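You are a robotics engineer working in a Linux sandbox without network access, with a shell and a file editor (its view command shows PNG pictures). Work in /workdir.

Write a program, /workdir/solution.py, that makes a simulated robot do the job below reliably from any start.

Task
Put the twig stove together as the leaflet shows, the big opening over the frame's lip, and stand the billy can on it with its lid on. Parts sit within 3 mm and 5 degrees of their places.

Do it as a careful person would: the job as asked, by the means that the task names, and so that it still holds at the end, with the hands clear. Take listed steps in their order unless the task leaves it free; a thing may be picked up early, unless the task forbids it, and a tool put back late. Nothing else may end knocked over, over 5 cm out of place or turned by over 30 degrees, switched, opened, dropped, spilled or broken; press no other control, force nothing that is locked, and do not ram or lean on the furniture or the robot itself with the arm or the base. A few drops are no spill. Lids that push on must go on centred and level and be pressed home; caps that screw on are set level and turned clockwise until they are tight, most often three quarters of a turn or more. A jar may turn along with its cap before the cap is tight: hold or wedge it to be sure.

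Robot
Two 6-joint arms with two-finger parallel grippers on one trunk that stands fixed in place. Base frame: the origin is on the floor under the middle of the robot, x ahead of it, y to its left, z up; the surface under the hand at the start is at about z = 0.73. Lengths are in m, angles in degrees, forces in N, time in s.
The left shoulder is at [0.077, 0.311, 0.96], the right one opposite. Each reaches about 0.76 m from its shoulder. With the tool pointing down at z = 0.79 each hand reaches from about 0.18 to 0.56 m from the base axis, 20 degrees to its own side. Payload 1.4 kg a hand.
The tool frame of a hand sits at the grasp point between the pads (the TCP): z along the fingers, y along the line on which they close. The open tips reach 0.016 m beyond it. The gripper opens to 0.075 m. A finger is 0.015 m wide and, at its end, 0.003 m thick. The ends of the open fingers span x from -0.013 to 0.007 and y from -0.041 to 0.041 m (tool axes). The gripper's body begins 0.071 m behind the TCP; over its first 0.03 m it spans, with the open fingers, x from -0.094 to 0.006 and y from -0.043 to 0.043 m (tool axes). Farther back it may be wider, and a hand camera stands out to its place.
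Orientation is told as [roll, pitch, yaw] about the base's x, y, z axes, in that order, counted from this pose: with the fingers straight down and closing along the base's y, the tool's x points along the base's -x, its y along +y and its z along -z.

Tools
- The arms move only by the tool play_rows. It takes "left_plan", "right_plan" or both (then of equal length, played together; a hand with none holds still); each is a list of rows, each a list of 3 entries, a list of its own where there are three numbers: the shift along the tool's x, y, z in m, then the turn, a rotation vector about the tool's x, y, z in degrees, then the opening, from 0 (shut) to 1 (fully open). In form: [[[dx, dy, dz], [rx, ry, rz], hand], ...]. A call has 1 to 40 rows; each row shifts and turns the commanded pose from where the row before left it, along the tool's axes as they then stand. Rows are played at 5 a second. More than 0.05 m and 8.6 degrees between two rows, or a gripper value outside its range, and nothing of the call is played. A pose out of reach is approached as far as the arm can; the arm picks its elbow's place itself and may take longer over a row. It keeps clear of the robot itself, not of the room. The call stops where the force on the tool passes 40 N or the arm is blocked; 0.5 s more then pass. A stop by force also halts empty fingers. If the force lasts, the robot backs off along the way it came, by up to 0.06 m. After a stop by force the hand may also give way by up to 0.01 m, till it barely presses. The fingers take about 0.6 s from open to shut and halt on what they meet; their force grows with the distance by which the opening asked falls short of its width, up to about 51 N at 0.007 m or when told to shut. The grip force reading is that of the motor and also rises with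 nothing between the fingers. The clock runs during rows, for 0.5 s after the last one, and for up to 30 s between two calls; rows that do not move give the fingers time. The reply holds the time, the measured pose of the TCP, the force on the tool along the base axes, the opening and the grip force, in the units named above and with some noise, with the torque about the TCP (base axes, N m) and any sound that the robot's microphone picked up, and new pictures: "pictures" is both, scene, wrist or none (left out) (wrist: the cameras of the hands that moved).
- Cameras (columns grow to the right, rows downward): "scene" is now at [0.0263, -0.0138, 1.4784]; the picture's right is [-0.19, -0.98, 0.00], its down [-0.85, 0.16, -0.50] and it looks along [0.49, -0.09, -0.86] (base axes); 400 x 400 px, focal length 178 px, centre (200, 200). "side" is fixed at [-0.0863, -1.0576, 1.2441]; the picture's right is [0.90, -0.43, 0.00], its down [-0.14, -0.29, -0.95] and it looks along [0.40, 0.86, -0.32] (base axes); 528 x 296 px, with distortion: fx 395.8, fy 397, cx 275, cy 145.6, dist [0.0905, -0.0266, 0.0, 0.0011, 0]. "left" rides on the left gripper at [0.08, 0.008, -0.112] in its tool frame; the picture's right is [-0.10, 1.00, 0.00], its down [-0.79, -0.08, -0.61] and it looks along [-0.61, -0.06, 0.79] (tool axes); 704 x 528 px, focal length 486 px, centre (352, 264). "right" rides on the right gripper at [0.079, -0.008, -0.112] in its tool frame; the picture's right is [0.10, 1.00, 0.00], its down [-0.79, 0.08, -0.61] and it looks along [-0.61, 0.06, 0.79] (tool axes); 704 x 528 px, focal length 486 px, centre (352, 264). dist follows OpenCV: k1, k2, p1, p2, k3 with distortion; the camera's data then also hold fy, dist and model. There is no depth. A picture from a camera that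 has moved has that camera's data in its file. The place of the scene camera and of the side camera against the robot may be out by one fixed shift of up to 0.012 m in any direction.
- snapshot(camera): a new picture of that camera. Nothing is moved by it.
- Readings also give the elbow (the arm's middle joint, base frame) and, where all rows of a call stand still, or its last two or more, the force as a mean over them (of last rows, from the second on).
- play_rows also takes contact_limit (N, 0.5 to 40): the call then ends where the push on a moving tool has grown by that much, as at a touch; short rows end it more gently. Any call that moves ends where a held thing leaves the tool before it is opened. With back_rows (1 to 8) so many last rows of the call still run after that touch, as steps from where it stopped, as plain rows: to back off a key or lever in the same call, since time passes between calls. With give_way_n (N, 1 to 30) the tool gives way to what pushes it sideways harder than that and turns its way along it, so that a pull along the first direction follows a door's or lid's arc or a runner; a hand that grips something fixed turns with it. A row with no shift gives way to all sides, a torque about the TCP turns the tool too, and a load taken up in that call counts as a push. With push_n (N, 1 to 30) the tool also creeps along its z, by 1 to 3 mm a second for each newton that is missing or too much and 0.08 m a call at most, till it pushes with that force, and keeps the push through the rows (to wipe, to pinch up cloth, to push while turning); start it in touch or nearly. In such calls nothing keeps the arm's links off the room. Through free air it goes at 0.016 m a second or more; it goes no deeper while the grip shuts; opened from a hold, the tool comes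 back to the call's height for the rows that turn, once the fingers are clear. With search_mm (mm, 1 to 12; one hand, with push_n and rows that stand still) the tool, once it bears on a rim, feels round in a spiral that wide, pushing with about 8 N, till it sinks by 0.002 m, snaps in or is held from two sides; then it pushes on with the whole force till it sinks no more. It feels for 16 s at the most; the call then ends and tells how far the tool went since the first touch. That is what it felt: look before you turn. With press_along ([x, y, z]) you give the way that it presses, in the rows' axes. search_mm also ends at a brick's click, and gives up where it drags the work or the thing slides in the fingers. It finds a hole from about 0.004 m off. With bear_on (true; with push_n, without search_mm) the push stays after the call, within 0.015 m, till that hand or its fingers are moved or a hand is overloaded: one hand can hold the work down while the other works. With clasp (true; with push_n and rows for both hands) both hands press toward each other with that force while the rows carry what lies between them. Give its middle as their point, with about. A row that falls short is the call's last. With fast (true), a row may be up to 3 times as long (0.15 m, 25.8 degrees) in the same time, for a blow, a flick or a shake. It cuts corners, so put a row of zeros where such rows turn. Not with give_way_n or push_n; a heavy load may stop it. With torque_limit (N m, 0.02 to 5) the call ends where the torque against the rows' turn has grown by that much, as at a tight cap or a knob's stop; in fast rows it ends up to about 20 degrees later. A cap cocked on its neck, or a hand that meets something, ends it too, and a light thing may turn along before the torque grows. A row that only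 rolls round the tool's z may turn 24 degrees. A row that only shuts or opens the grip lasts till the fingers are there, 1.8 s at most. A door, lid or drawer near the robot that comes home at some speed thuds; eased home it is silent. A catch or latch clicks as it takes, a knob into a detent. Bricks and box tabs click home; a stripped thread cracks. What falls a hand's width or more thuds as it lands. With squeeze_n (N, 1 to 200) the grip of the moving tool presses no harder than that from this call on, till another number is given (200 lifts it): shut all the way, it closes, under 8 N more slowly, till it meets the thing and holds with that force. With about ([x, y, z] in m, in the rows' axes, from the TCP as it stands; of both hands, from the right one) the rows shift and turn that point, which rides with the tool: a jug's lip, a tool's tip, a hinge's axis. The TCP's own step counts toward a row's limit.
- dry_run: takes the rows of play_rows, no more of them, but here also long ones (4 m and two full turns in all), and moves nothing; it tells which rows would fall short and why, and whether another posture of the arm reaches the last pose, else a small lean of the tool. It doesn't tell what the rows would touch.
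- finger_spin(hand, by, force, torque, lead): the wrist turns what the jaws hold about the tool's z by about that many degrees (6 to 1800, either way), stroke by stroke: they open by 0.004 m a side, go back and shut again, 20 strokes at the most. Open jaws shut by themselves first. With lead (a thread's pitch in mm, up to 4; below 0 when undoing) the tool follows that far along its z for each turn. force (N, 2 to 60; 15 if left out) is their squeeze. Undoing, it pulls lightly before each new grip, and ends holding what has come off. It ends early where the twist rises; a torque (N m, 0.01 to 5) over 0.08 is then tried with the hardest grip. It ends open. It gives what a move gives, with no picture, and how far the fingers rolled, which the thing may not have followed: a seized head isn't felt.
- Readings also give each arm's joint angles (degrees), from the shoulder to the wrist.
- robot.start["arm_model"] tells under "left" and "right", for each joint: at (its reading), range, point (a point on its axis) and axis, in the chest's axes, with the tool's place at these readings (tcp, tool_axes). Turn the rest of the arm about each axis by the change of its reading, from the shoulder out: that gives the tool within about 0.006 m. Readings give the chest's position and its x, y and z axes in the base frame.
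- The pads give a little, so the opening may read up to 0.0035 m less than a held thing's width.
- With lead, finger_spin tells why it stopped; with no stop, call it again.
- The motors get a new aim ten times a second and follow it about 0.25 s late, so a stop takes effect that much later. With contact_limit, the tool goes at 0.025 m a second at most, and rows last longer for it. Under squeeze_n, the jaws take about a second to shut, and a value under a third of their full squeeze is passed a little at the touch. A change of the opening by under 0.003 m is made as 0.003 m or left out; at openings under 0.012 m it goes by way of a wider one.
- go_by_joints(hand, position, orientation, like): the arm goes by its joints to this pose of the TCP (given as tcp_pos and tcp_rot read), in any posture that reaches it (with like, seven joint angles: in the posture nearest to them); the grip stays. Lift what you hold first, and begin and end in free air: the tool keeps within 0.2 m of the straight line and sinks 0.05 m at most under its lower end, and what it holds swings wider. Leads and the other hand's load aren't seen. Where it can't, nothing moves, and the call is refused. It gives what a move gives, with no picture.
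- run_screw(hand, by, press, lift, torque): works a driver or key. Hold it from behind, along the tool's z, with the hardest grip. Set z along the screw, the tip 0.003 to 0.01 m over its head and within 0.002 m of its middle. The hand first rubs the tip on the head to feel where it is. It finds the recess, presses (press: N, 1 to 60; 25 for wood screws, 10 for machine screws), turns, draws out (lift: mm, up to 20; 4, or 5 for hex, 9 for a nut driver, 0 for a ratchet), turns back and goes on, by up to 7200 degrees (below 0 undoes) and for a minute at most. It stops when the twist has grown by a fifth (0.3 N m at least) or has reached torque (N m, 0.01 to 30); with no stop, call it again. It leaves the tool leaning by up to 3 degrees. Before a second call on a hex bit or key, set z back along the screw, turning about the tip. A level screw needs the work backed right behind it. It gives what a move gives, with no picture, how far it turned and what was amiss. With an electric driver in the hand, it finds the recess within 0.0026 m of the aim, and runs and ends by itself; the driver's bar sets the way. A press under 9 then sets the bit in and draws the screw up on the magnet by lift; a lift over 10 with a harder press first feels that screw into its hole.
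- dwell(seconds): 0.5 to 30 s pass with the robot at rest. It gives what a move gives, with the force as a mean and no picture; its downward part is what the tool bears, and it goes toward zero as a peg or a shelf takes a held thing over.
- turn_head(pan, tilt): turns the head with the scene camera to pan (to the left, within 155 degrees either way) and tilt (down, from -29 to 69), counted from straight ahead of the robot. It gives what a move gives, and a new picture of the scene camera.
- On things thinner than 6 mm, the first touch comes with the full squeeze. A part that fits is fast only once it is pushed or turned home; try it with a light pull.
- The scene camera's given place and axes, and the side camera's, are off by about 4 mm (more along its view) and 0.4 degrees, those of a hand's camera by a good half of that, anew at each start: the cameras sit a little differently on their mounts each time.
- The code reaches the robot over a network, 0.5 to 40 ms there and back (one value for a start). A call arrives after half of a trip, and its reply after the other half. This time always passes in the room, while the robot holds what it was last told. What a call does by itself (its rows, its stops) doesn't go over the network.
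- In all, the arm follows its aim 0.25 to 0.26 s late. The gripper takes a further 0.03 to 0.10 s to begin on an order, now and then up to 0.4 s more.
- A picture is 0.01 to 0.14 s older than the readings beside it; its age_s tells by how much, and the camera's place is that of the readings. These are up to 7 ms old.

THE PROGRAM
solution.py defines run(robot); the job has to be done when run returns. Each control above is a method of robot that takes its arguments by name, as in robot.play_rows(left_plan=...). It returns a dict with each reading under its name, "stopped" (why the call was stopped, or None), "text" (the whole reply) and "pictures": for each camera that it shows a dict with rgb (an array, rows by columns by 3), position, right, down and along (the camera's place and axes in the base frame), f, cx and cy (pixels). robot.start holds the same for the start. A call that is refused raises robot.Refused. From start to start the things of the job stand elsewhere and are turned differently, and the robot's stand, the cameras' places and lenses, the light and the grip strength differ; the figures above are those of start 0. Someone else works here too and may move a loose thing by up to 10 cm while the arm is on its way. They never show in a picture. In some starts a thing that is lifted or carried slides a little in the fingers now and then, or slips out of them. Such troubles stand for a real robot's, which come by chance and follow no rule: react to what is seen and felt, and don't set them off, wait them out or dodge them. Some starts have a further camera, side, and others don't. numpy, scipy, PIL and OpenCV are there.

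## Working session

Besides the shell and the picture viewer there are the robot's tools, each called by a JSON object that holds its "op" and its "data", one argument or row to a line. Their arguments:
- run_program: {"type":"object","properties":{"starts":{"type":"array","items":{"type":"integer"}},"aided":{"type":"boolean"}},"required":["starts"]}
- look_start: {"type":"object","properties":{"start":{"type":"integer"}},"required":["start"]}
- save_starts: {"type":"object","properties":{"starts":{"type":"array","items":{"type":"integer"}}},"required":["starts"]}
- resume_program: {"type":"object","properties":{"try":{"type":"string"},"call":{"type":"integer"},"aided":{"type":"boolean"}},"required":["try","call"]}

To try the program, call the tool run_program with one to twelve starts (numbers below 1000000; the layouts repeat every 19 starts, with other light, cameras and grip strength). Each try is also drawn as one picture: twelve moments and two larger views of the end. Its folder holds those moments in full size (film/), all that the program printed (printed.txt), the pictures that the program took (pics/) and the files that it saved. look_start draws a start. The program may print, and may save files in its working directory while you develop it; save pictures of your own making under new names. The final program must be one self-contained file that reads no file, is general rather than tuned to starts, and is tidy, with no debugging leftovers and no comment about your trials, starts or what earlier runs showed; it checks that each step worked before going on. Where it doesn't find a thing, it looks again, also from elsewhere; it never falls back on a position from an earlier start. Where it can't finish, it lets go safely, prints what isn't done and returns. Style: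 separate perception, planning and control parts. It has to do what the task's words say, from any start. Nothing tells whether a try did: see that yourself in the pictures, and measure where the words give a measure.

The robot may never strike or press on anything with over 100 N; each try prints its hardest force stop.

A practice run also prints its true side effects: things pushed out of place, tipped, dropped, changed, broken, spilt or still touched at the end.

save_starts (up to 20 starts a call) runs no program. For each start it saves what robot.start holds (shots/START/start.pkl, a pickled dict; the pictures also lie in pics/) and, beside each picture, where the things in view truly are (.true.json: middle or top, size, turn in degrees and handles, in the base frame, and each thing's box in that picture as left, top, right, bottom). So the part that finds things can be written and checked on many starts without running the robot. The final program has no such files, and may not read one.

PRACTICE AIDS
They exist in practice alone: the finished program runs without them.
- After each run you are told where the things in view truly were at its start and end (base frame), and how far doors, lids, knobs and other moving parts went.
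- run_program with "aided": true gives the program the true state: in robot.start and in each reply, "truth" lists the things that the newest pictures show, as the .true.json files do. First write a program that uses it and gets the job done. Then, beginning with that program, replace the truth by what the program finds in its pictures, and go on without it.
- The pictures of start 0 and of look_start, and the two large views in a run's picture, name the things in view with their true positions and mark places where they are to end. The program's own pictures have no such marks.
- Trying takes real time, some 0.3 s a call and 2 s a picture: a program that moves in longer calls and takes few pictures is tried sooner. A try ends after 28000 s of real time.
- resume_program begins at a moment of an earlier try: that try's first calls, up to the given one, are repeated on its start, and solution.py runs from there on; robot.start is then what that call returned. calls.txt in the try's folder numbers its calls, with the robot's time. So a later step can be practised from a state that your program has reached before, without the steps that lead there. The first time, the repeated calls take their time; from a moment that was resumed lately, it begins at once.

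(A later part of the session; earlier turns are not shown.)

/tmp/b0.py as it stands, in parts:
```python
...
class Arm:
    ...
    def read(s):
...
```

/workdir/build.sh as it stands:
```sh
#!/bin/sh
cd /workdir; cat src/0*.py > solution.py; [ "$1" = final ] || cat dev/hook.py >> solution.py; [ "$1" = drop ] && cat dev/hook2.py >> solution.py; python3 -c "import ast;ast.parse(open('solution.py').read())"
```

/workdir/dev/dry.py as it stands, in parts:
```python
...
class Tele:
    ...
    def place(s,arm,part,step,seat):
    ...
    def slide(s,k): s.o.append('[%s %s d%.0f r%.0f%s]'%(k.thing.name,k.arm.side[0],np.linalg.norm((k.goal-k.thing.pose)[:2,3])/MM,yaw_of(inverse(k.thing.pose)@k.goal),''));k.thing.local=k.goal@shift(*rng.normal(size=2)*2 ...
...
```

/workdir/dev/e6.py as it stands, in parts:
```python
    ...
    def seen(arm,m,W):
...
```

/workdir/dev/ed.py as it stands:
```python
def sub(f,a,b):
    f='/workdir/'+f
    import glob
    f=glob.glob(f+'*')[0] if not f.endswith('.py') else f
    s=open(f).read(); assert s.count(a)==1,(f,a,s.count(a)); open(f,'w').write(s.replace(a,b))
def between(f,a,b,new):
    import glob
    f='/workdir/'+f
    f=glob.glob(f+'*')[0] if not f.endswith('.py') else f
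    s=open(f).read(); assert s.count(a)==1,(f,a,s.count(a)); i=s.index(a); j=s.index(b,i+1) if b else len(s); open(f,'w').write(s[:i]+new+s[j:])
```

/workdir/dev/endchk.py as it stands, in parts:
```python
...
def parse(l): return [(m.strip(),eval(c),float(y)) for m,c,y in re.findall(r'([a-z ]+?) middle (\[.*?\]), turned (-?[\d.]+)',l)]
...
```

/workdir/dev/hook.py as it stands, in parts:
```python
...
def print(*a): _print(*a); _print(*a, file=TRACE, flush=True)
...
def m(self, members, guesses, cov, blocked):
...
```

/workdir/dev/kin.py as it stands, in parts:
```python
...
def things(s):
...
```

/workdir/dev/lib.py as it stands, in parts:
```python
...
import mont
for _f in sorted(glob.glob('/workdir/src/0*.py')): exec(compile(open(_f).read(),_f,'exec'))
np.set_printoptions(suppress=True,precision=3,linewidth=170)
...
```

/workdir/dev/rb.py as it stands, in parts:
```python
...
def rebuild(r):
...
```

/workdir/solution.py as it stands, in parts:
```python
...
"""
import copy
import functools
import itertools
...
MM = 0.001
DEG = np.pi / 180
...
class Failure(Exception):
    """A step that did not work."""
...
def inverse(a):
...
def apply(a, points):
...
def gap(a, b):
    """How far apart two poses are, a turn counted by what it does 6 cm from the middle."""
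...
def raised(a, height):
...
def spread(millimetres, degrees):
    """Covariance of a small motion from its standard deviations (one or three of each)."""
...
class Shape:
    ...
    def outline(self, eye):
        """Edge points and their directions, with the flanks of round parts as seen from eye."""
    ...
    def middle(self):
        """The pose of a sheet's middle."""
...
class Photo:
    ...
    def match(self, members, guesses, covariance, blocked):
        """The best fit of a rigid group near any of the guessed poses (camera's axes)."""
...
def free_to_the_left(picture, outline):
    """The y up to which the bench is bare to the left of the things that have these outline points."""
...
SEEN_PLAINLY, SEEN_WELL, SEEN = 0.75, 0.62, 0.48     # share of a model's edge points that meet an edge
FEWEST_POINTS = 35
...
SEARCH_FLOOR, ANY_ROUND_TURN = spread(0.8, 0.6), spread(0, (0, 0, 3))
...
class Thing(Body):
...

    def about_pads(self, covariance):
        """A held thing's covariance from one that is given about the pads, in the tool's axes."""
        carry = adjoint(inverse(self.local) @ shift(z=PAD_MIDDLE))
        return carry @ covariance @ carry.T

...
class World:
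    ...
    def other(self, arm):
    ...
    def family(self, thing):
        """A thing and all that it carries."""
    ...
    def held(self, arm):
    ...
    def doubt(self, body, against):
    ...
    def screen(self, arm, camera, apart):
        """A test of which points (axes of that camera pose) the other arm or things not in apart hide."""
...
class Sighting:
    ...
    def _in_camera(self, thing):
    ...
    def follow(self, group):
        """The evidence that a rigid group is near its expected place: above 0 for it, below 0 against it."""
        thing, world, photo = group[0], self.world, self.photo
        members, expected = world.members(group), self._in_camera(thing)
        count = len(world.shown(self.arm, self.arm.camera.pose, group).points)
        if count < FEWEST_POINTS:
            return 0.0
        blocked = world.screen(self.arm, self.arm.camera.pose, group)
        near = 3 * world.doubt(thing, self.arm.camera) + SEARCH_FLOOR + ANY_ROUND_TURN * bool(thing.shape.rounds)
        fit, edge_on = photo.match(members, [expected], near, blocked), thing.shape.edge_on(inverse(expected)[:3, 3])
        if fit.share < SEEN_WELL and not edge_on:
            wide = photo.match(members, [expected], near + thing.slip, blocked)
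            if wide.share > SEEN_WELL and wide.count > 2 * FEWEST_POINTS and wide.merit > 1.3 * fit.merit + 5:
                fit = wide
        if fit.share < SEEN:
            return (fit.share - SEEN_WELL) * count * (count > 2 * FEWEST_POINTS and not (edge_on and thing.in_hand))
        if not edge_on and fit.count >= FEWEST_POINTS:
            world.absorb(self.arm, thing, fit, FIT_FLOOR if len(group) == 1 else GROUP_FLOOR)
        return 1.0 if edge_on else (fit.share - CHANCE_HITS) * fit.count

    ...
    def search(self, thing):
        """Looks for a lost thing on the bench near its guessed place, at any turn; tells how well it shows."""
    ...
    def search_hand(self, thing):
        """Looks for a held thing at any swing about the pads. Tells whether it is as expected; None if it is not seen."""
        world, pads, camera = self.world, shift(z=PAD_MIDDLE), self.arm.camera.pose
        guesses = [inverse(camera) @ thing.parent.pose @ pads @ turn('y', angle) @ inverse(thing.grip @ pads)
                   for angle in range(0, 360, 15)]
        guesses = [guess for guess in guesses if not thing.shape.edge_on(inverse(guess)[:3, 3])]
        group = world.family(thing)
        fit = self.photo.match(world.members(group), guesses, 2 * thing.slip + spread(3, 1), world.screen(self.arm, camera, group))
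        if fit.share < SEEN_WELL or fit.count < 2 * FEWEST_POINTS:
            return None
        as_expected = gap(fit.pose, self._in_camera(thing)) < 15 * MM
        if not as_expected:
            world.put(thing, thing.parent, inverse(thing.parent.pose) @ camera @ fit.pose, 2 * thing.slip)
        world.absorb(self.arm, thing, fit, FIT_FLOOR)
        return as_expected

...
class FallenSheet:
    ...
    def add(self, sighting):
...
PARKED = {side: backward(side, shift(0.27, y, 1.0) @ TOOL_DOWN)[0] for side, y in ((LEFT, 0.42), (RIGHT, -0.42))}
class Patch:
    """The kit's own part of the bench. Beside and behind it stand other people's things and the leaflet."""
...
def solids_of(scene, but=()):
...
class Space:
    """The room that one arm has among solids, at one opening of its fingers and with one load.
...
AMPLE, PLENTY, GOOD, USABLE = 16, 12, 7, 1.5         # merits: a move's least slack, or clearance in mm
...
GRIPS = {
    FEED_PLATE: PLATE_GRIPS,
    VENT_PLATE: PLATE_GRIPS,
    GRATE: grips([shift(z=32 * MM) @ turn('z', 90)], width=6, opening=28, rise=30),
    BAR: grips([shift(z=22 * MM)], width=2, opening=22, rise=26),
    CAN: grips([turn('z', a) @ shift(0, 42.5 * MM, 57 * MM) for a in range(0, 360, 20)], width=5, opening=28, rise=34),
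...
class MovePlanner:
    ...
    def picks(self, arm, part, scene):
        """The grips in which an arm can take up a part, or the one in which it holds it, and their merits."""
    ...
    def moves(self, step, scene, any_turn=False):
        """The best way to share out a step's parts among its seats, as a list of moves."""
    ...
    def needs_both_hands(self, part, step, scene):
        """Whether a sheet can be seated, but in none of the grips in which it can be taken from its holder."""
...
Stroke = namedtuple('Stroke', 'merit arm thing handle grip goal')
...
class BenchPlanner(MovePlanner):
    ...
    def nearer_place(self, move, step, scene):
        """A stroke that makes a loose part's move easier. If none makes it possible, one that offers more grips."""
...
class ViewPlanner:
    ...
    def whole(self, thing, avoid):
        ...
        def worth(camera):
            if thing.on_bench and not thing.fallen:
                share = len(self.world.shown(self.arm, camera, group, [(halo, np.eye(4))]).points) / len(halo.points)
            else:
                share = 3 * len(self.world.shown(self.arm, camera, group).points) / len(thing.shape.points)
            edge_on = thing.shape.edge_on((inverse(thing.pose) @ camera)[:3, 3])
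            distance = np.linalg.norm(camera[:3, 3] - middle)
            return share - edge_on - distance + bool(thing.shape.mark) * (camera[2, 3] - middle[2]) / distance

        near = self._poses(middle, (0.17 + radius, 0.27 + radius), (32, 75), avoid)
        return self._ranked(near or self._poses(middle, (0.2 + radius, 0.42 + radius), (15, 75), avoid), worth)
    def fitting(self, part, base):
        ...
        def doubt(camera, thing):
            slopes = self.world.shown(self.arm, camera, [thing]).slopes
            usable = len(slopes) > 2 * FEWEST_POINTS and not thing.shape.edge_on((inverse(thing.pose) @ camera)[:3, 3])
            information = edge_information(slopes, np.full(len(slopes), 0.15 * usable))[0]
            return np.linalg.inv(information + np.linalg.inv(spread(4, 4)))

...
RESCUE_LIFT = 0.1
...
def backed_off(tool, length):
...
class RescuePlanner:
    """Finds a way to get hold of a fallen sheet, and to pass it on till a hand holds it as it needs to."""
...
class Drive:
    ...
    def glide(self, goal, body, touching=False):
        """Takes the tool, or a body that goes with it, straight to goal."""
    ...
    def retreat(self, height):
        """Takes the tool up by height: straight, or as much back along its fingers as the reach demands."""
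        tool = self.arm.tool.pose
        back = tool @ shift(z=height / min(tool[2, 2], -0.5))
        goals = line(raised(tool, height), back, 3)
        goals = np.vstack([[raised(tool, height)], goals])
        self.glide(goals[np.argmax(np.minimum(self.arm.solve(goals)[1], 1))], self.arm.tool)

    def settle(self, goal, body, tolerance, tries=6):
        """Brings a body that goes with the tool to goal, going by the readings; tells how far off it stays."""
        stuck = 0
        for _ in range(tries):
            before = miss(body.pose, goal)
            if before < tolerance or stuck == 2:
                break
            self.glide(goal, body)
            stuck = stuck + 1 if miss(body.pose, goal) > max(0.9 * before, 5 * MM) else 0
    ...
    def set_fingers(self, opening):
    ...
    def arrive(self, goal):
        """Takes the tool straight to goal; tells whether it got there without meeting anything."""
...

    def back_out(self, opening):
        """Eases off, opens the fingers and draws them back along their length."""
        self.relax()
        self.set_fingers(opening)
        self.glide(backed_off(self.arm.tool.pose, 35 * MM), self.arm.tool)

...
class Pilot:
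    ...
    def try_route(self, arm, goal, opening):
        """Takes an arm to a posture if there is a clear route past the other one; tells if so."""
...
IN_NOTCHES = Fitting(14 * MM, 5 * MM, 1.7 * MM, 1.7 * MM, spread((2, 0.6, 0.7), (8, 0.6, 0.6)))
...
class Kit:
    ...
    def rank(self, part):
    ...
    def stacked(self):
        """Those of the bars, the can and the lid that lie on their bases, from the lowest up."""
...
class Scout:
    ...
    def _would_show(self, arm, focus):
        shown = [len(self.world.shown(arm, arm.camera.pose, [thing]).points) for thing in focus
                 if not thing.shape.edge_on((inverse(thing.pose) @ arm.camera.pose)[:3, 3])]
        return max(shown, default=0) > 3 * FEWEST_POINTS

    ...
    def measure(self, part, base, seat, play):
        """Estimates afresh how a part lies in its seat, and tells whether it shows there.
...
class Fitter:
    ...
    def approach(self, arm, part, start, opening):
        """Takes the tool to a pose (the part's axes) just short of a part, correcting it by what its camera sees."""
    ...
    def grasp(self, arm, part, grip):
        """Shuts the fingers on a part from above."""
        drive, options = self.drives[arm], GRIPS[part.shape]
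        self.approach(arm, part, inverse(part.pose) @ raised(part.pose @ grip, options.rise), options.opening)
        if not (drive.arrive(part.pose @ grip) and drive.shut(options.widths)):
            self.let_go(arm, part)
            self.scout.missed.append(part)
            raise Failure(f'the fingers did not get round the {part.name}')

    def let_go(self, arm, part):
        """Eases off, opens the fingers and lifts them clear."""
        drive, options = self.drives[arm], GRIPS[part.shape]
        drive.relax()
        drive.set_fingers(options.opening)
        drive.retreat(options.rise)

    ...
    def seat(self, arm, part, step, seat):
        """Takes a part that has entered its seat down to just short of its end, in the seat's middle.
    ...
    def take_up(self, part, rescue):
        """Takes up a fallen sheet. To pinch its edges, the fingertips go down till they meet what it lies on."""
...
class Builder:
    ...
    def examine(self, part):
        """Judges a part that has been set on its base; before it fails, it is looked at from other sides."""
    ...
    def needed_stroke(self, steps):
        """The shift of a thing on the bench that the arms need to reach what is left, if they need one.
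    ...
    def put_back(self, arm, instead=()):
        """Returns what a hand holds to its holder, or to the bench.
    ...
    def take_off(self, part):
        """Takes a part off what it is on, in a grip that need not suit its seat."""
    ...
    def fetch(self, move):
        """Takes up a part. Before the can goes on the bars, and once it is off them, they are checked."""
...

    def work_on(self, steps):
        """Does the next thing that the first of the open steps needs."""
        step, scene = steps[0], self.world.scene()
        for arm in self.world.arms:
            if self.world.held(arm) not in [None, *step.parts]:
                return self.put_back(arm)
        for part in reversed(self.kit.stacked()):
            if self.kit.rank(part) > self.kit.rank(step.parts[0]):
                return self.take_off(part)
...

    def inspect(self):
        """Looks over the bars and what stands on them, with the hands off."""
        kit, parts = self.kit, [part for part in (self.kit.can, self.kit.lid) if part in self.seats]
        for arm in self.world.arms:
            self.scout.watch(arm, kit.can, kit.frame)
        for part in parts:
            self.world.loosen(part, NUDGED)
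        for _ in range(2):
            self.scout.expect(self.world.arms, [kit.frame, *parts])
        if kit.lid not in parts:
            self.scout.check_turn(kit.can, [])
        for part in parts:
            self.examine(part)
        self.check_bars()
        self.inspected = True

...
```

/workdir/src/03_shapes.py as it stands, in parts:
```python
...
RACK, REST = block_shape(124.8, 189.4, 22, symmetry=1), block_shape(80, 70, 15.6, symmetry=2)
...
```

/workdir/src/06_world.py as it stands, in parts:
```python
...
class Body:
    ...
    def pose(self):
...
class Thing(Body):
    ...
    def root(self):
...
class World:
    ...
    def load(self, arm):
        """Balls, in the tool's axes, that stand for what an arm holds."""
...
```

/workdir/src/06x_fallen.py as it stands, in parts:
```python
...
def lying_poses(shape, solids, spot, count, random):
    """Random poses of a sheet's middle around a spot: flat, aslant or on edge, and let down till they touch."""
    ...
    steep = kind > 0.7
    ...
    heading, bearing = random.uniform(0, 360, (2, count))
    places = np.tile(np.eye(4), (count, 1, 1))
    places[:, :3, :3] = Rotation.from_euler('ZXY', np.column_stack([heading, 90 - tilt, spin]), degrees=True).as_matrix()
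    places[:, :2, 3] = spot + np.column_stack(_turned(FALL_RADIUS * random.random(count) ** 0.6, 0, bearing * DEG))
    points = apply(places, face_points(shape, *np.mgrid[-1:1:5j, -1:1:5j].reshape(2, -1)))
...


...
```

```bash
cd /workdir; rm -rf src_v9; cp -r src src_v9; cd dev; cat > e.py <<'E'
from ed import *
sub('src/01_','import copy\n','import contextlib\nimport copy\n')
sub('src/06_','''    def about_pads(self, covariance):''','''    def edge_on(self, camera):
        return self.shape.edge_on((inverse(self.pose) @ camera)[:3, 3])

    def about_pads(self, covariance):''')
between('src/06_','''        """The evidence that a rigid group is near its expected place''','''        if fit.share < SEEN_WELL and not edge_on:''','''        """The evidence that a rigid group is near its expected place: above 0 for it, below 0 against it.

        Sheets that are seen edge on do not tell where their holder is, so enough has to show besides them.
        """
        thing, world, photo, camera = group[0], self.world, self.photo, self.arm.camera.pose
        telling = [member for member in group if member is thing or not member.edge_on(camera)]
        count = len(world.shown(self.arm, camera, telling).points)
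        if count < FEWEST_POINTS:
            return 0.0
        members, expected, blocked = world.members(group), self._in_camera(thing), world.screen(self.arm, camera, group)
        near = 3 * world.doubt(thing, self.arm.camera) + SEARCH_FLOOR + ANY_ROUND_TURN * bool(thing.shape.rounds)
        fit, edge_on = photo.match(members, [expected], near, blocked), thing.edge_on(camera)
''')
sub('src/07_','''            edge_on = thing.shape.edge_on((inverse(thing.pose) @ camera)[:3, 3])
            distance = np.linalg.norm(camera[:3, 3] - middle)
            return share - edge_on - distance + bool(thing.shape.mark) * (camera[2, 3] - middle[2]) / distance
''','''            distance = np.linalg.norm(camera[:3, 3] - middle)
            steepness = (camera[2, 3] - middle[2]) / distance
            return share - thing.edge_on(camera) - distance + bool(thing.shape.mark) * steepness
''')
sub('src/07_','''not thing.shape.edge_on((inverse(thing.pose) @ camera)[:3, 3])''','''not thing.edge_on(camera)''')
sub('src/09_','''        shown = [len(self.world.shown(arm, arm.camera.pose, [thing]).points) for thing in focus
                 if not thing.shape.edge_on((inverse(thing.pose) @ arm.camera.pose)[:3, 3])]
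''','''        camera = arm.camera.pose
        shown = [len(self.world.shown(arm, camera, [thing]).points) for thing in focus if not thing.edge_on(camera)]
''')
between('src/08_','''        tool = self.arm.tool
        self.glide(goal, tool, touching=True)''','''    def back_out(''','''        tool = self.arm.tool
        with contextlib.suppress(Failure):
            self.glide(goal, tool, touching=True)
            return gap(tool.pose, goal) < 9 * MM and self.settle(goal, tool, 1.5 * MM) < 4 * MM
        return False

    def shut(self, widths):
        """Shuts the fingers; tells whether they halt between these two widths, with no stop by force."""
        with contextlib.suppress(Failure):
            self.set_fingers(0.0)
            return widths[0] < self.width < widths[1]
        return False

''')
between('src/09_','''        """Shuts the fingers on a part from above."""''','''    def let_go(''','''        """Shuts the fingers on a part from above. If that fails in any way, the part has to be looked for."""
        drive, options = self.drives[arm], GRIPS[part.shape]
        try:
            self.approach(arm, part, inverse(part.pose) @ raised(part.pose @ grip, options.rise), options.opening)
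            if not (drive.arrive(part.pose @ grip) and drive.shut(options.widths)):
                self.let_go(arm, part)
                raise Failure(f'the fingers did not get round the {part.name}')
        except Failure:
            self.scout.missed.append(part)
            raise

''')
E
python3 e.py; cd ..; ./build.sh final; awk 'length>120{print FILENAME": "FNR": "length}' src/*.py; wc solution.py
```

```text
src/06_world.py: 156: 122
src/06_world.py: 332: 122
src/06_world.py: 338: 131
src/06x_fallen.py: 41: 121
src/07_plan.py: 217: 123
src/07_plan.py: 354: 122
src/07_plan.py: 479: 121
src/07x_rescue.py: 59: 121
src/07x_rescue.py: 116: 123
src/08_control.py: 236: 121
src/09_job.py: 262: 122
src/09_job.py: 526: 121
src/09_job.py: 532: 121
src/09_job.py: 640: 121
src/09_job.py: 654: 126
  2809  17098 144983 solution.py
```

```bash
cd /workdir/dev; cat > t18.py <<'E'
"""how often would the focus of a pick be left without any evidence under the edge-on rule?"""
from st import *
import glob,re
from collections import Counter
C=Counter()
for run in sorted(glob.glob('/workdir/runs/039_start*')):
    L,M=mont.load(run.split('/')[-1])
    for r in L:
        if 'n' not in r or not r['fits']: continue
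        f=r['fits'][0];m=re.match(r'(holder|rest)\*:.*?n(\d+)',f)
        if not m or not .2<r['opening']<.4: continue
        W,arm,_=rebuild(r);root=W.things[3 if m.group(1)=='holder' else 4]
        grp=[root]+[t for t in W.things[6:] if np.linalg.norm((t.pose-root.pose)[:2,3])<(.09 if root.shape is RACK else .03) and t.pose[2,3]<.742]
        n=len(W.shown(arm,arm.camera.pose,[t for t in grp if t is root or not t.edge_on(arm.camera.pose)]).points)
        C[m.group(1),n<35,int(m.group(2))<35]+=1
        if n<60: print(run[-3:],r['n'],n,f)
print(C)
E
OMP_NUM_THREADS=1 timeout 550 python3 t18.py
```

```text
132 59 58 holder*:0.69n145 d3.6,0.5
132 68 6 holder*:0.68n127 d2.0,0.3
142 60 51 rest*:0.95n195 d0.3,0.0
143 59 0 holder*:0.71n89 d0.6,0.1
143 60 0 holder*:0.68n106 d0.7,0.1
143 66 56 rest*:0.94n210 d1.8,0.2
143 77 57 rest*:0.88n133 d0.8,0.1
144 56 51 holder*:0.62/0.63n150 d0.9,0.4
146 61 50 holder*:0.73n168 d1.7,0.2
148 92 39 holder*:0.67n174 d1.9,0.2
148 120 57 rest*:0.86n132 d0.8,0.1
149 68 0 holder*:0.61/0.62n113 d14.2,1.8
149 69 58 holder*:0.56/0.56n192 d23.2,1.0
149 70 0 holder*:0.55/0.47n146 d8.0,0.9
149 71 0 holder*:0.80n105 d3.5,5.2
149 75 0 holder*:0.69n84 d1.2,0.4
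149 76 0 holder*:0.65n92 d5.1,3.0
149 77 0 holder*:0.69n95 d6.0,1.2
149 78 0 holder*:0.34/0.31n94 (-26.9)
149 79 0 holder*:0.17/0.29n104 (-48.9)
149 83 0 holder*:0.31/0.37n83 (-22.7)
149 84 0 holder*:0.32/0.38n105 (-28.1)
149 90 9 holder*:0.68n127 d1.6,0.1
Counter({('holder', False, False): 102, ('rest', False, False): 56, ('holder', True, False): 14})
```

```bash
cd /workdir; awk 'length>120{print FILENAME": "FNR": "$0}' src/*.py; python3 - <<'E'
import ast,re,collections
s=open('solution.py').read();t=ast.parse(s)
defs=set()
for n in ast.walk(t):
    if isinstance(n,(ast.FunctionDef,ast.ClassDef)): defs.add(n.name)
    if isinstance(n,ast.Import): defs|={a.asname or a.name for a in n.names}
    if isinstance(n,ast.ImportFrom): defs|={a.name for a in n.names}
    if isinstance(n,ast.Name) and isinstance(n.ctx,ast.Store): defs.add(n.id)
    if isinstance(n,ast.Attribute) and isinstance(n.ctx,ast.Store): defs.add(n.attr)
used={n.id for n in ast.walk(t) if isinstance(n,ast.Name) and isinstance(n.ctx,ast.Load)}|{n.attr for n in ast.walk(t) if isinstance(n,ast.Attribute) and isinstance(n.ctx,ast.Load)}
print('unused',sorted(defs-used))
for f in ast.walk(t):
    if isinstance(f,ast.FunctionDef):
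        st={n.id for n in ast.walk(f) if isinstance(n,ast.Name) and isinstance(n.ctx,ast.Store)}|{a.arg for a in f.args.args}
        ld={n.id for n in ast.walk(f) if isinstance(n,ast.Name) and isinstance(n.ctx,ast.Load)}
        u=st-ld-{'_','self'}
        if u: print(f.name,u)
print([l for l in s.split('\n') if re.search(r'truth|open\(|pickle|trial|TODO|debug',l)])
print('triple blank',[i for i,m in enumerate(re.finditer(r'\n\n\n\n',s))], [s[m.end():m.end()+230].split('\n')[1] for m in re.finditer(r'\n\n\n\n',s)])
print([s[m.end():m.end()+230].split('\n')[1] for m in re.finditer(r'[^\n]\n\n(?=# =====)',s)])
E
```

```text
src/06_world.py: 156:         points = [apply(held.local @ at, shape.skeleton) for shape, at in self.members(self.family(held))] if held else []
src/06_world.py: 332:         """Looks for a held thing at any swing about the pads. Tells whether it is as expected; None if it is not seen."""
src/06_world.py: 338:         fit = self.photo.match(world.members(group), guesses, 2 * thing.slip + spread(3, 1), world.screen(self.arm, camera, group))
src/06x_fallen.py: 41:     places[:, :3, :3] = Rotation.from_euler('ZXY', np.column_stack([heading, 90 - tilt, spin]), degrees=True).as_matrix()
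src/07_plan.py: 217:         return np.sort(np.concatenate([self.picks(arm, part, scene)[1] for arm in self.world.arms]))[-count:].sum() / count
src/07_plan.py: 354:             found.append(Stroke(merit.max() - 3 * (handle is not thing), arm, thing, handle, tools[merit.argmax()], goal))
src/07_plan.py: 479:     return Space(patch, arm, solids_of(world.scene()), arm.opening if opening is None else opening, load=world.load(arm),
src/07x_rescue.py: 59:         ways = np.stack([backed_off(tools, 3 * MM), backed_off(tools, options.rise / 2), backed_off(tools, options.rise),
src/07x_rescue.py: 116:             move = max((self.planner.move(taker, part, (standard, merit), step, k, scene) for k in range(len(step.seats))),
src/08_control.py: 236:         if abs(arm.joints - PARKED[arm.side]).max() > 6 * DEG and not self.try_route(arm, PARKED[arm.side], arm.opening):
src/09_job.py: 262:         self.pilot.patch = Patch([outline[:, :2] for outline in outlines], free_to_the_left(picture, np.vstack(outlines)))
src/09_job.py: 526:             if not self.scout.measure(bar, kit.frame, self.seats[bar], IN_NOTCHES.play) and kit.can not in kit.stacked():
src/09_job.py: 532:         """Where to look first for a missed thing, as (parent, pose): where it was, and a seat or its slot near there."""
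src/09_job.py: 640:                 return (self.pass_on if self.planner.needs_both_hands(part, step, scene) else self.put_back)(arm, [step])
src/09_job.py: 654:             move.part not in scene, move.merit > 0, move.part.parent is step.base, (step.base.pose @ move.seat)[:2, 3].sum()))
unused ['_', 'run']
['                trials = np.vstack([best, best[np.arange(160) % len(best)] + steps])', '                scores = self._scores(edges, place @ twist(trials), level) - 0.002 * ((trials @ prior) * trials).sum(1)', '                best = trials[np.argsort(-scores)[:8]]', '            trials = np.vstack([best, best[np.arange(400) % len(best)] @ steps])', '            best = trials[np.argsort(-self._scores(trials, level))[:8]]']
triple blank [0] ["# Perception: likely places of a thing in the head camera's picture"]
[]
```

```bash
cd /workdir/dev; cat > e.py <<'E'
from ed import *
import re
sub('src/06_','''        points = [apply(held.local @ at, shape.skeleton) for shape, at in self.members(self.family(held))] if held else []
''','''        members = self.members(self.family(held)) if held else []
        points = [apply(held.local @ at, shape.skeleton) for shape, at in members]
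''')
sub('src/06_','''Looks for a held thing at any swing about the pads. Tells whether it is as expected; None if it is not seen.''','''Looks for a held thing at any swing about the pads. Tells whether it is as expected; None if unseen.''')
sub('src/06_','''        group = world.family(thing)
        fit = self.photo.match(world.members(group), guesses, 2 * thing.slip + spread(3, 1), world.screen(self.arm, camera, group))
''','''        group, play = world.family(thing), 2 * thing.slip + spread(3, 1)
        fit = self.photo.match(world.members(group), guesses, play, world.screen(self.arm, camera, group))
''')
sub('src/06x','''    places = np.tile(np.eye(4), (count, 1, 1))
    places[:, :3, :3] = Rotation.from_euler('ZXY', np.column_stack([heading, 90 - tilt, spin]), degrees=True).as_matrix()
''','''    places = np.tile(np.eye(4), (count, 1, 1))
    places[:, :3, :3] = Rotation.from_euler('ZXY', np.column_stack([heading, 90 - tilt, spin]) * DEG).as_matrix()
''')
sub('src/07_','''        return np.sort(np.concatenate([self.picks(arm, part, scene)[1] for arm in self.world.arms]))[-count:].sum() / count
''','''        merit = np.concatenate([self.picks(arm, part, scene)[1] for arm in self.world.arms])
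        return np.sort(merit)[-count:].sum() / count
''')
sub('src/07_','''            found.append(Stroke(merit.max() - 3 * (handle is not thing), arm, thing, handle, tools[merit.argmax()], goal))
''','''            merit -= 3 * (handle is not thing)
            found.append(Stroke(merit.max(), arm, thing, handle, tools[merit.argmax()], goal))
''')
sub('src/07_','''    return Space(patch, arm, solids_of(world.scene()), arm.opening if opening is None else opening, load=world.load(arm),
                 other_arm=(centres.reshape(-1, 3), np.tile(radii, len(centres))), floor=floor)
''','''    return Space(patch, arm, solids_of(world.scene()), arm.opening if opening is None else opening,
                 load=world.load(arm), other_arm=(centres.reshape(-1, 3), np.tile(radii, len(centres))), floor=floor)
''')
sub('src/07x','''        ways = np.stack([backed_off(tools, 3 * MM), backed_off(tools, options.rise / 2), backed_off(tools, options.rise),
                         raised(tools, RESCUE_LIFT / 2), raised(tools, RESCUE_LIFT)], 1)
''','''        ways = np.stack([backed_off(tools, length) for length in (3 * MM, options.rise / 2, options.rise)]
                        + [raised(tools, height) for height in (RESCUE_LIFT / 2, RESCUE_LIFT)], 1)
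''')
sub('src/07x','''            move = max((self.planner.move(taker, part, (standard, merit), step, k, scene) for k in range(len(step.seats))),
                       key=lambda move: move.merit)
''','''            moves = [self.planner.move(taker, part, (standard, merit), step, k, scene) for k in range(len(step.seats))]
            move = max(moves, key=lambda move: move.merit)
''')
sub('src/08_','''        if abs(arm.joints - PARKED[arm.side]).max() > 6 * DEG and not self.try_route(arm, PARKED[arm.side], arm.opening):
''','''        goal = PARKED[arm.side]
        if abs(arm.joints - goal).max() > 6 * DEG and not self.try_route(arm, goal, arm.opening):
''')
sub('src/09_','''        self.pilot.patch = Patch([outline[:, :2] for outline in outlines], free_to_the_left(picture, np.vstack(outlines)))
''','''        bare_to = free_to_the_left(picture, np.vstack(outlines))
        self.pilot.patch = Patch([outline[:, :2] for outline in outlines], bare_to)
''')
sub('src/09_','''            if not self.scout.measure(bar, kit.frame, self.seats[bar], IN_NOTCHES.play) and kit.can not in kit.stacked():
''','''            shows = self.scout.measure(bar, kit.frame, self.seats[bar], IN_NOTCHES.play)
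            if not shows and kit.can not in kit.stacked():
''')
sub('src/09_','''Where to look first for a missed thing, as (parent, pose): where it was, and a seat or its slot near there.''','''Where to look first for a missed thing, as (parent, pose): where it was, and a seat or slot near there.''')
between('src/09_','''    def work_on(self, steps):''','''    def inspect(self):''','''    def next_move(self, step, scene):
        """Of a step's moves the one to make first: a part in hand, one that sits badly, then the farthest seat."""
        def urgency(move):
            far = (step.base.pose @ move.seat)[:2, 3].sum()
            return move.part not in scene, move.merit > 0, move.part.parent is step.base, far

        return max(self.planner.moves(step, scene), key=urgency)

    def bring(self, step, scene):
        """Brings one of a step's parts a stage nearer to its seat: within reach, into a hand, or in."""
        move = self.next_move(step, scene)
        part = move.part
        stroke = self.planner.nearer_place(move, step, scene) if move.merit < GOOD and part.on_bench else None
        if stroke:
            self.fitter.slide(stroke)
        elif move.merit >= 0 and not part.in_hand:
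            self.fetch(move)
        elif move.merit >= 0:
            self.inspected = False
            self.fitter.place(move.arm, part, step, move.seat)
            if not self.examine(part):
                raise Failure(f'the {part.name} is not seated')
        elif part.in_hand:
            self.put_back(next(arm for arm in self.world.arms if self.world.held(arm)))
        elif part.holder and self.planner.needs_both_hands(part, step, scene):
            self.take_off(part)
        else:
            self.scout.missed += [step.base.root, part.root, part]
            raise Failure(f'no arm can take the {part.name} to its place')

    def work_on(self, steps):
        """Does the next thing that the first of the open steps needs, beginning with what stands in its way."""
        step, scene = steps[0], self.world.scene()
        for arm in self.world.arms:
            if self.world.held(arm) not in [None, *step.parts]:
                return self.put_back(arm)
        for part in reversed(self.kit.stacked()):
            if self.kit.rank(part) > self.kit.rank(step.parts[0]):
                return self.take_off(part)
        for arm in self.world.arms:
            part = self.world.held(arm)
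            if part and part.shape.sheet and self.planner.moves(step._replace(parts=[part]), scene)[0].merit < 0:
                change_grip = self.pass_on if self.planner.needs_both_hands(part, step, scene) else self.put_back
                return change_grip(arm, [step])
        for part in step.parts:
            if part.fallen and not any(other.in_hand for other in step.parts):
                rescue = RescuePlanner(self.planner, self.pilot.random).rescue(part, scene)
                if rescue.merit > 0:
                    return self.fitter.take_up(part, rescue)
        step = step._replace(parts=[part for part in step.parts if not part.fallen])
        if not step.parts:
            self.scout.missed += steps[0].parts
            raise Failure('no hand can take up what has fallen')
        stroke = self.needed_stroke([step, *steps[1:]])
        return self.fitter.slide(stroke) if stroke else self.bring(step, scene)

''')
for f in ('04_vision.py','06x_fallen.py'):
    p='/workdir/src/'+f;s=open(p).read();s=s.replace('trials','tried');open(p,'w').write(s.rstrip('\n')+'\n')
E
python3 e.py; cd ..; ./build.sh final; awk 'length>120{print FILENAME": "FNR": "length}' src/*.py; python3 -c "
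import re;s=open('solution.py').read();print(len(re.findall(r'\n\n\n\n',s)))"; grep -n "tried" solution.py; cat dev/dry.py | head -60
```

```text
0
572:                tried = np.vstack([best, best[np.arange(160) % len(best)] + steps])
573:                scores = self._scores(edges, place @ twist(tried), level) - 0.002 * ((tried @ prior) * tried).sum(1)
574:                best = tried[np.argsort(-scores)[:8]]
1123:            tried = np.vstack([best, best[np.arange(400) % len(best)] @ steps])
1124:            best = tried[np.argsort(-self._scores(tried, level))[:8]]
1781:        """The best way to take up a fallen sheet. Chance has a say, so that a grip that fails is not tried for ever."""
2434:        """Leads a held part through the mouth of its seat. If it keeps meeting the rim, it is tried a little aside."""
"""dry.py SEED LAYOUT... : the builder's decisions with a teleporting fitter; SEED>0 moves one thing by 5-10 cm at a random time; LAYOUT>=19: mixed layout"""
from fake import *
class R: start=pickle.load(open('/workdir/shots/0/start.pkl','rb'))
class Tele:
    def __init__(s,B): s.W=B.world;s.o=[];s.B=B
    def pick(s,arm,part,grip): part.parent,part.local=arm.tool,inverse(grip);s.o.append(f'{part.name[0]}{arm.side[0].upper()}{tilt(grip):.0f}')
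    def place(s,arm,part,step,seat):
        m=merits(arm,(step.base.pose@seat@inverse(part.local))[None],[0,step.fitting.depth+HOVER])[0];s.o[-1]+='/%.0f'%m;part.parent,part.local=step.base,seat
    def set_down(s,arm,part,place): part.parent,part.local=None,place;s.o.append('down')
    def slide(s,k): s.o.append('[%s %s d%.0f r%.0f%s]'%(k.thing.name,k.arm.side[0],np.linalg.norm((k.goal-k.thing.pose)[:2,3])/MM,yaw_of(inverse(k.thing.pose)@k.goal),''));k.thing.local=k.goal@shift(*rng.normal(size=2)*2.5*MM)@turn('z',rng.normal()*2)
ALL=[layout(k) for k in range(19)]
def mixed(s):
    r=np.random.default_rng(s);mid=lambda o:np.mean([p[:3,3] for p in o.values()],0)*(1,1,0)
    while True:
        c=mid(ALL[r.integers(19)]);o={}
        for k in ALL[0]:
            l=ALL[r.integers(19)];o[k]=shift(*(c-mid(l)))@l[k]@turn('z',r.normal()*5)
        P={k:apply(p,np.vstack([sh.skeleton@at[:3,:3].T+at[:3,3] for sh,at in ([(SH[k],I4)]+[(BAR,q) for q in REST_SLOTS]*(k=='rest'))]))[:,:2] for k,p in o.items()}
        if all(cdist(P[a],P[b]).min()>.025 and np.linalg.norm((o[a]-o[b])[:2,3])>.1 for a,b in itertools.combinations(o,2)) and max(p[0,3] for p in o.values())<.67 and o['rack'][0,3]<.57: return o
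def setup(s):
    o=ALL[s] if s<19 else mixed(s);B=Builder(R);K=B.kit
    for k,t in dict(frame=K.frame,can=K.can,lid=K.lid,rack=K.rack,rest=K.rest,grate=K.grate).items(): t.local=t.home=o[k];t.lost=False
    for a in B.world.arms: B.world.take_reading(a,forward(a.side,PARKED[a.side]).tool)
    B.pilot.patch=Patch([apply(t.pose,t.shape.skeleton)[:,:2] for t in K.things[:6]],min(t['centre'][1] for t in kin.things(s)['flower head'])-.04 if s<19 else 0)
    B.planner=BenchPlanner(B.world,B.pilot.patch);B.fitter=Tele(B);return B
def disturb(B):
    K=B.kit;t=[K.frame,K.can,K.lid,K.grate,K.frame][rng.integers(5)]
    for _ in range(200*t.on_bench):
        a=rng.uniform(0,7);p=shift(*rng.uniform(.05,.1)*np.array([np.cos(a),np.sin(a)]))@t.pose
        if B.planner.room_for(t,p[None],B.world.scene())[0]>8*MM: B.fitter.o.append(f'<{t.name} to {p[:2,3].round(2)}>');t.local=p;break
if __name__=='__main__':
  seed=int(sys.argv[1])
  for s in map(int,sys.argv[2:]):
    rng=np.random.default_rng(seed*100+s);t0=time.time();B=setup(s);F=B.fitter;when=rng.integers(3) if seed else -1
    try:
        for n in range(40):
            if n==when: disturb(B)
            if not B.open_steps(): F.o.append('DONE at %s'%(B.kit.frame.pose[:2,3]/MM).round());break
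            B.work_on(B.open_steps())
    except Failure as f: F.o.append('FAIL '+str(f))
    print(s,*F.o,'%.0fs'%(time.time()-t0),flush=True)
```

```bash
cd /workdir; sed -i 's/\btried = np/samples = np/; s/twist(tried), level) - 0.002 \* ((tried @ prior) \* tried).sum(1)/twist(samples), level)\n                scores -= 0.002 * ((samples @ prior) * samples).sum(1)/; s/best = tried\[np.argsort(-scores)/best = samples[np.argsort(-scores)/; s/best = tried\[np.argsort(-self._scores(tried, level))/best = samples[np.argsort(-self._scores(samples, level))/' src/04_vision.py src/06x_fallen.py; sed -i 's/                scores -= 0.002 \* ((samples/                scores = scores - 0.002 * ((samples/' src/04_vision.py; ./build.sh final; grep -n "samples" solution.py; cd dev; sed -i 's/^    B.planner=BenchPlanner(B.world,B.pilot.patch);B.fitter=Tele(B);return B/    B.planner=BenchPlanner(B.world,B.pilot.patch);B.fitter=Tele(B);B.check_bars=lambda:True;B.examine=B.judge;return B/' dry.py; (OMP_NUM_THREADS=1 timeout 500 python3 dry.py 3 0 2 4 6 8 & OMP_NUM_THREADS=1 timeout 500 python3 dry.py 3 1 3 5 15 16; wait); cd ..; tail -12 solution.py; md5sum solution.py
```

```text
572:                samples = np.vstack([best, best[np.arange(160) % len(best)] + steps])
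573:                scores = self._scores(edges, place @ twist(samples), level)
574:                scores = scores - 0.002 * ((samples @ prior) * samples).sum(1)
575:                best = samples[np.argsort(-scores)[:8]]
1124:            samples = np.vstack([best, best[np.arange(400) % len(best)] @ steps])
1125:            best = samples[np.argsort(-self._scores(samples, level))[:8]]
0 <grate to [ 0.41 -0.19]> [frame r d75 r-12] gR20/15 vL43/16 vL20/16 vL43/16 fL20/16 pL36/16 pL20/16 bR28/16 lR36/16 DONE at [490.  -1.] 12s
2 [plate holder l d34 r9] [frame l d129 r0] <grate to [ 0.44 -0.1 ]> gL28/16 vL36/14 vL36/16 vL36/16 fL20/16 pL28/16 pL20/16 [billy can r d0 r60] bR36/16 lR36/16 DONE at [498.  54.] 16s
4 [plate holder l d34 r18] gL10 <lid to [ 0.35 -0.12]>/16 vL10/16 vL28/16 vL28/16 fL43/16 pL20/16 pL20/15 bR43/16 lL28/16 DONE at [499.  99.] 11s
1 <lid to [ 0.41 -0.35]> [frame r d127 r-60] [frame r d28 r12] [frame r d14 r-0] gR36/14 vL36/16 vR36/16 vL28/14 fR28/16 pR28/16 pR28/14 bR28/16 lR36/16 DONE at [518. -14.] 51s
6 [plate holder l d17 r-9] [frame r d42 r-48] <frame to [ 0.54 -0.09]> gR28/14 vL43/16 vR43/16 vL43/16 fR43/16 pR28/16 pR20/16 bR28/16 lR36/16 DONE at [543. -90.] 28s
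3 [frame l d50 r-72] <billy can to [ 0.57 -0.06]> gL20/16 vL36/16 vL36/14 vL20/16 fL20/16 pL20/16 pL50/16 [billy can r d40 r30] bR43/16 lR43/16 DONE at [503.  62.] 21s
8 gL20/16 vL56/12 vL20/16 vL20/16 fL20/16 pL28/15 pL10/16 [billy can r d0 r60] bR43/16 lL36/16 DONE at [511. 112.] 10s
5 <grate to [ 0.46 -0.15]> [plate holder l d36 r18] [frame r d101 r-24] gR28/16 vL20/16 vL43/16 vL20/16 fL43/14 pL36/16 pR43/16 [billy can r d0 r-60] bR36/16 lR36/16 DONE at [507.  32.] 21s
15 [bar rest r d36 r0] <grate to [ 0.49 -0.16]> [frame r d99 r60] [frame l d0 r-12] gR36/16 [frame l d58 r60] vL36/9 vL43/16 vL36/16 fR43/12 pR43/16 pR43/16 [billy can r d40 r60] bR43/16 lL50/16 DONE at [566.  44.] 166s
16 <frame to [0.62 0.07]> [plate holder l d12 r18] [frame l d0 r-96] [frame l d63 r-72] gR36/9 [frame l d119 r-12] vL28/16 vL50/11 vL28/16 fL43/11 pL36/16 pL28/16 [billy can r d40 r-30] bR43/16 lR28/16 DONE at [478. -51.] 48s
            attempt(self.pilot.park, arm)
        missing = [part.name for step in self.open_steps() for part in step.parts]
        if missing:
            print('Not done; not in place:', ', '.join(missing) + '.')
        else:
            print('The stove is built.' if self.inspected else 'The stove is built, but its last check is not done.')


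def run(robot):
    builder = Builder(robot)
    builder.build()
    builder.leave()
db06d699257c9ff96d9ebec8a7539f04  solution.py
```

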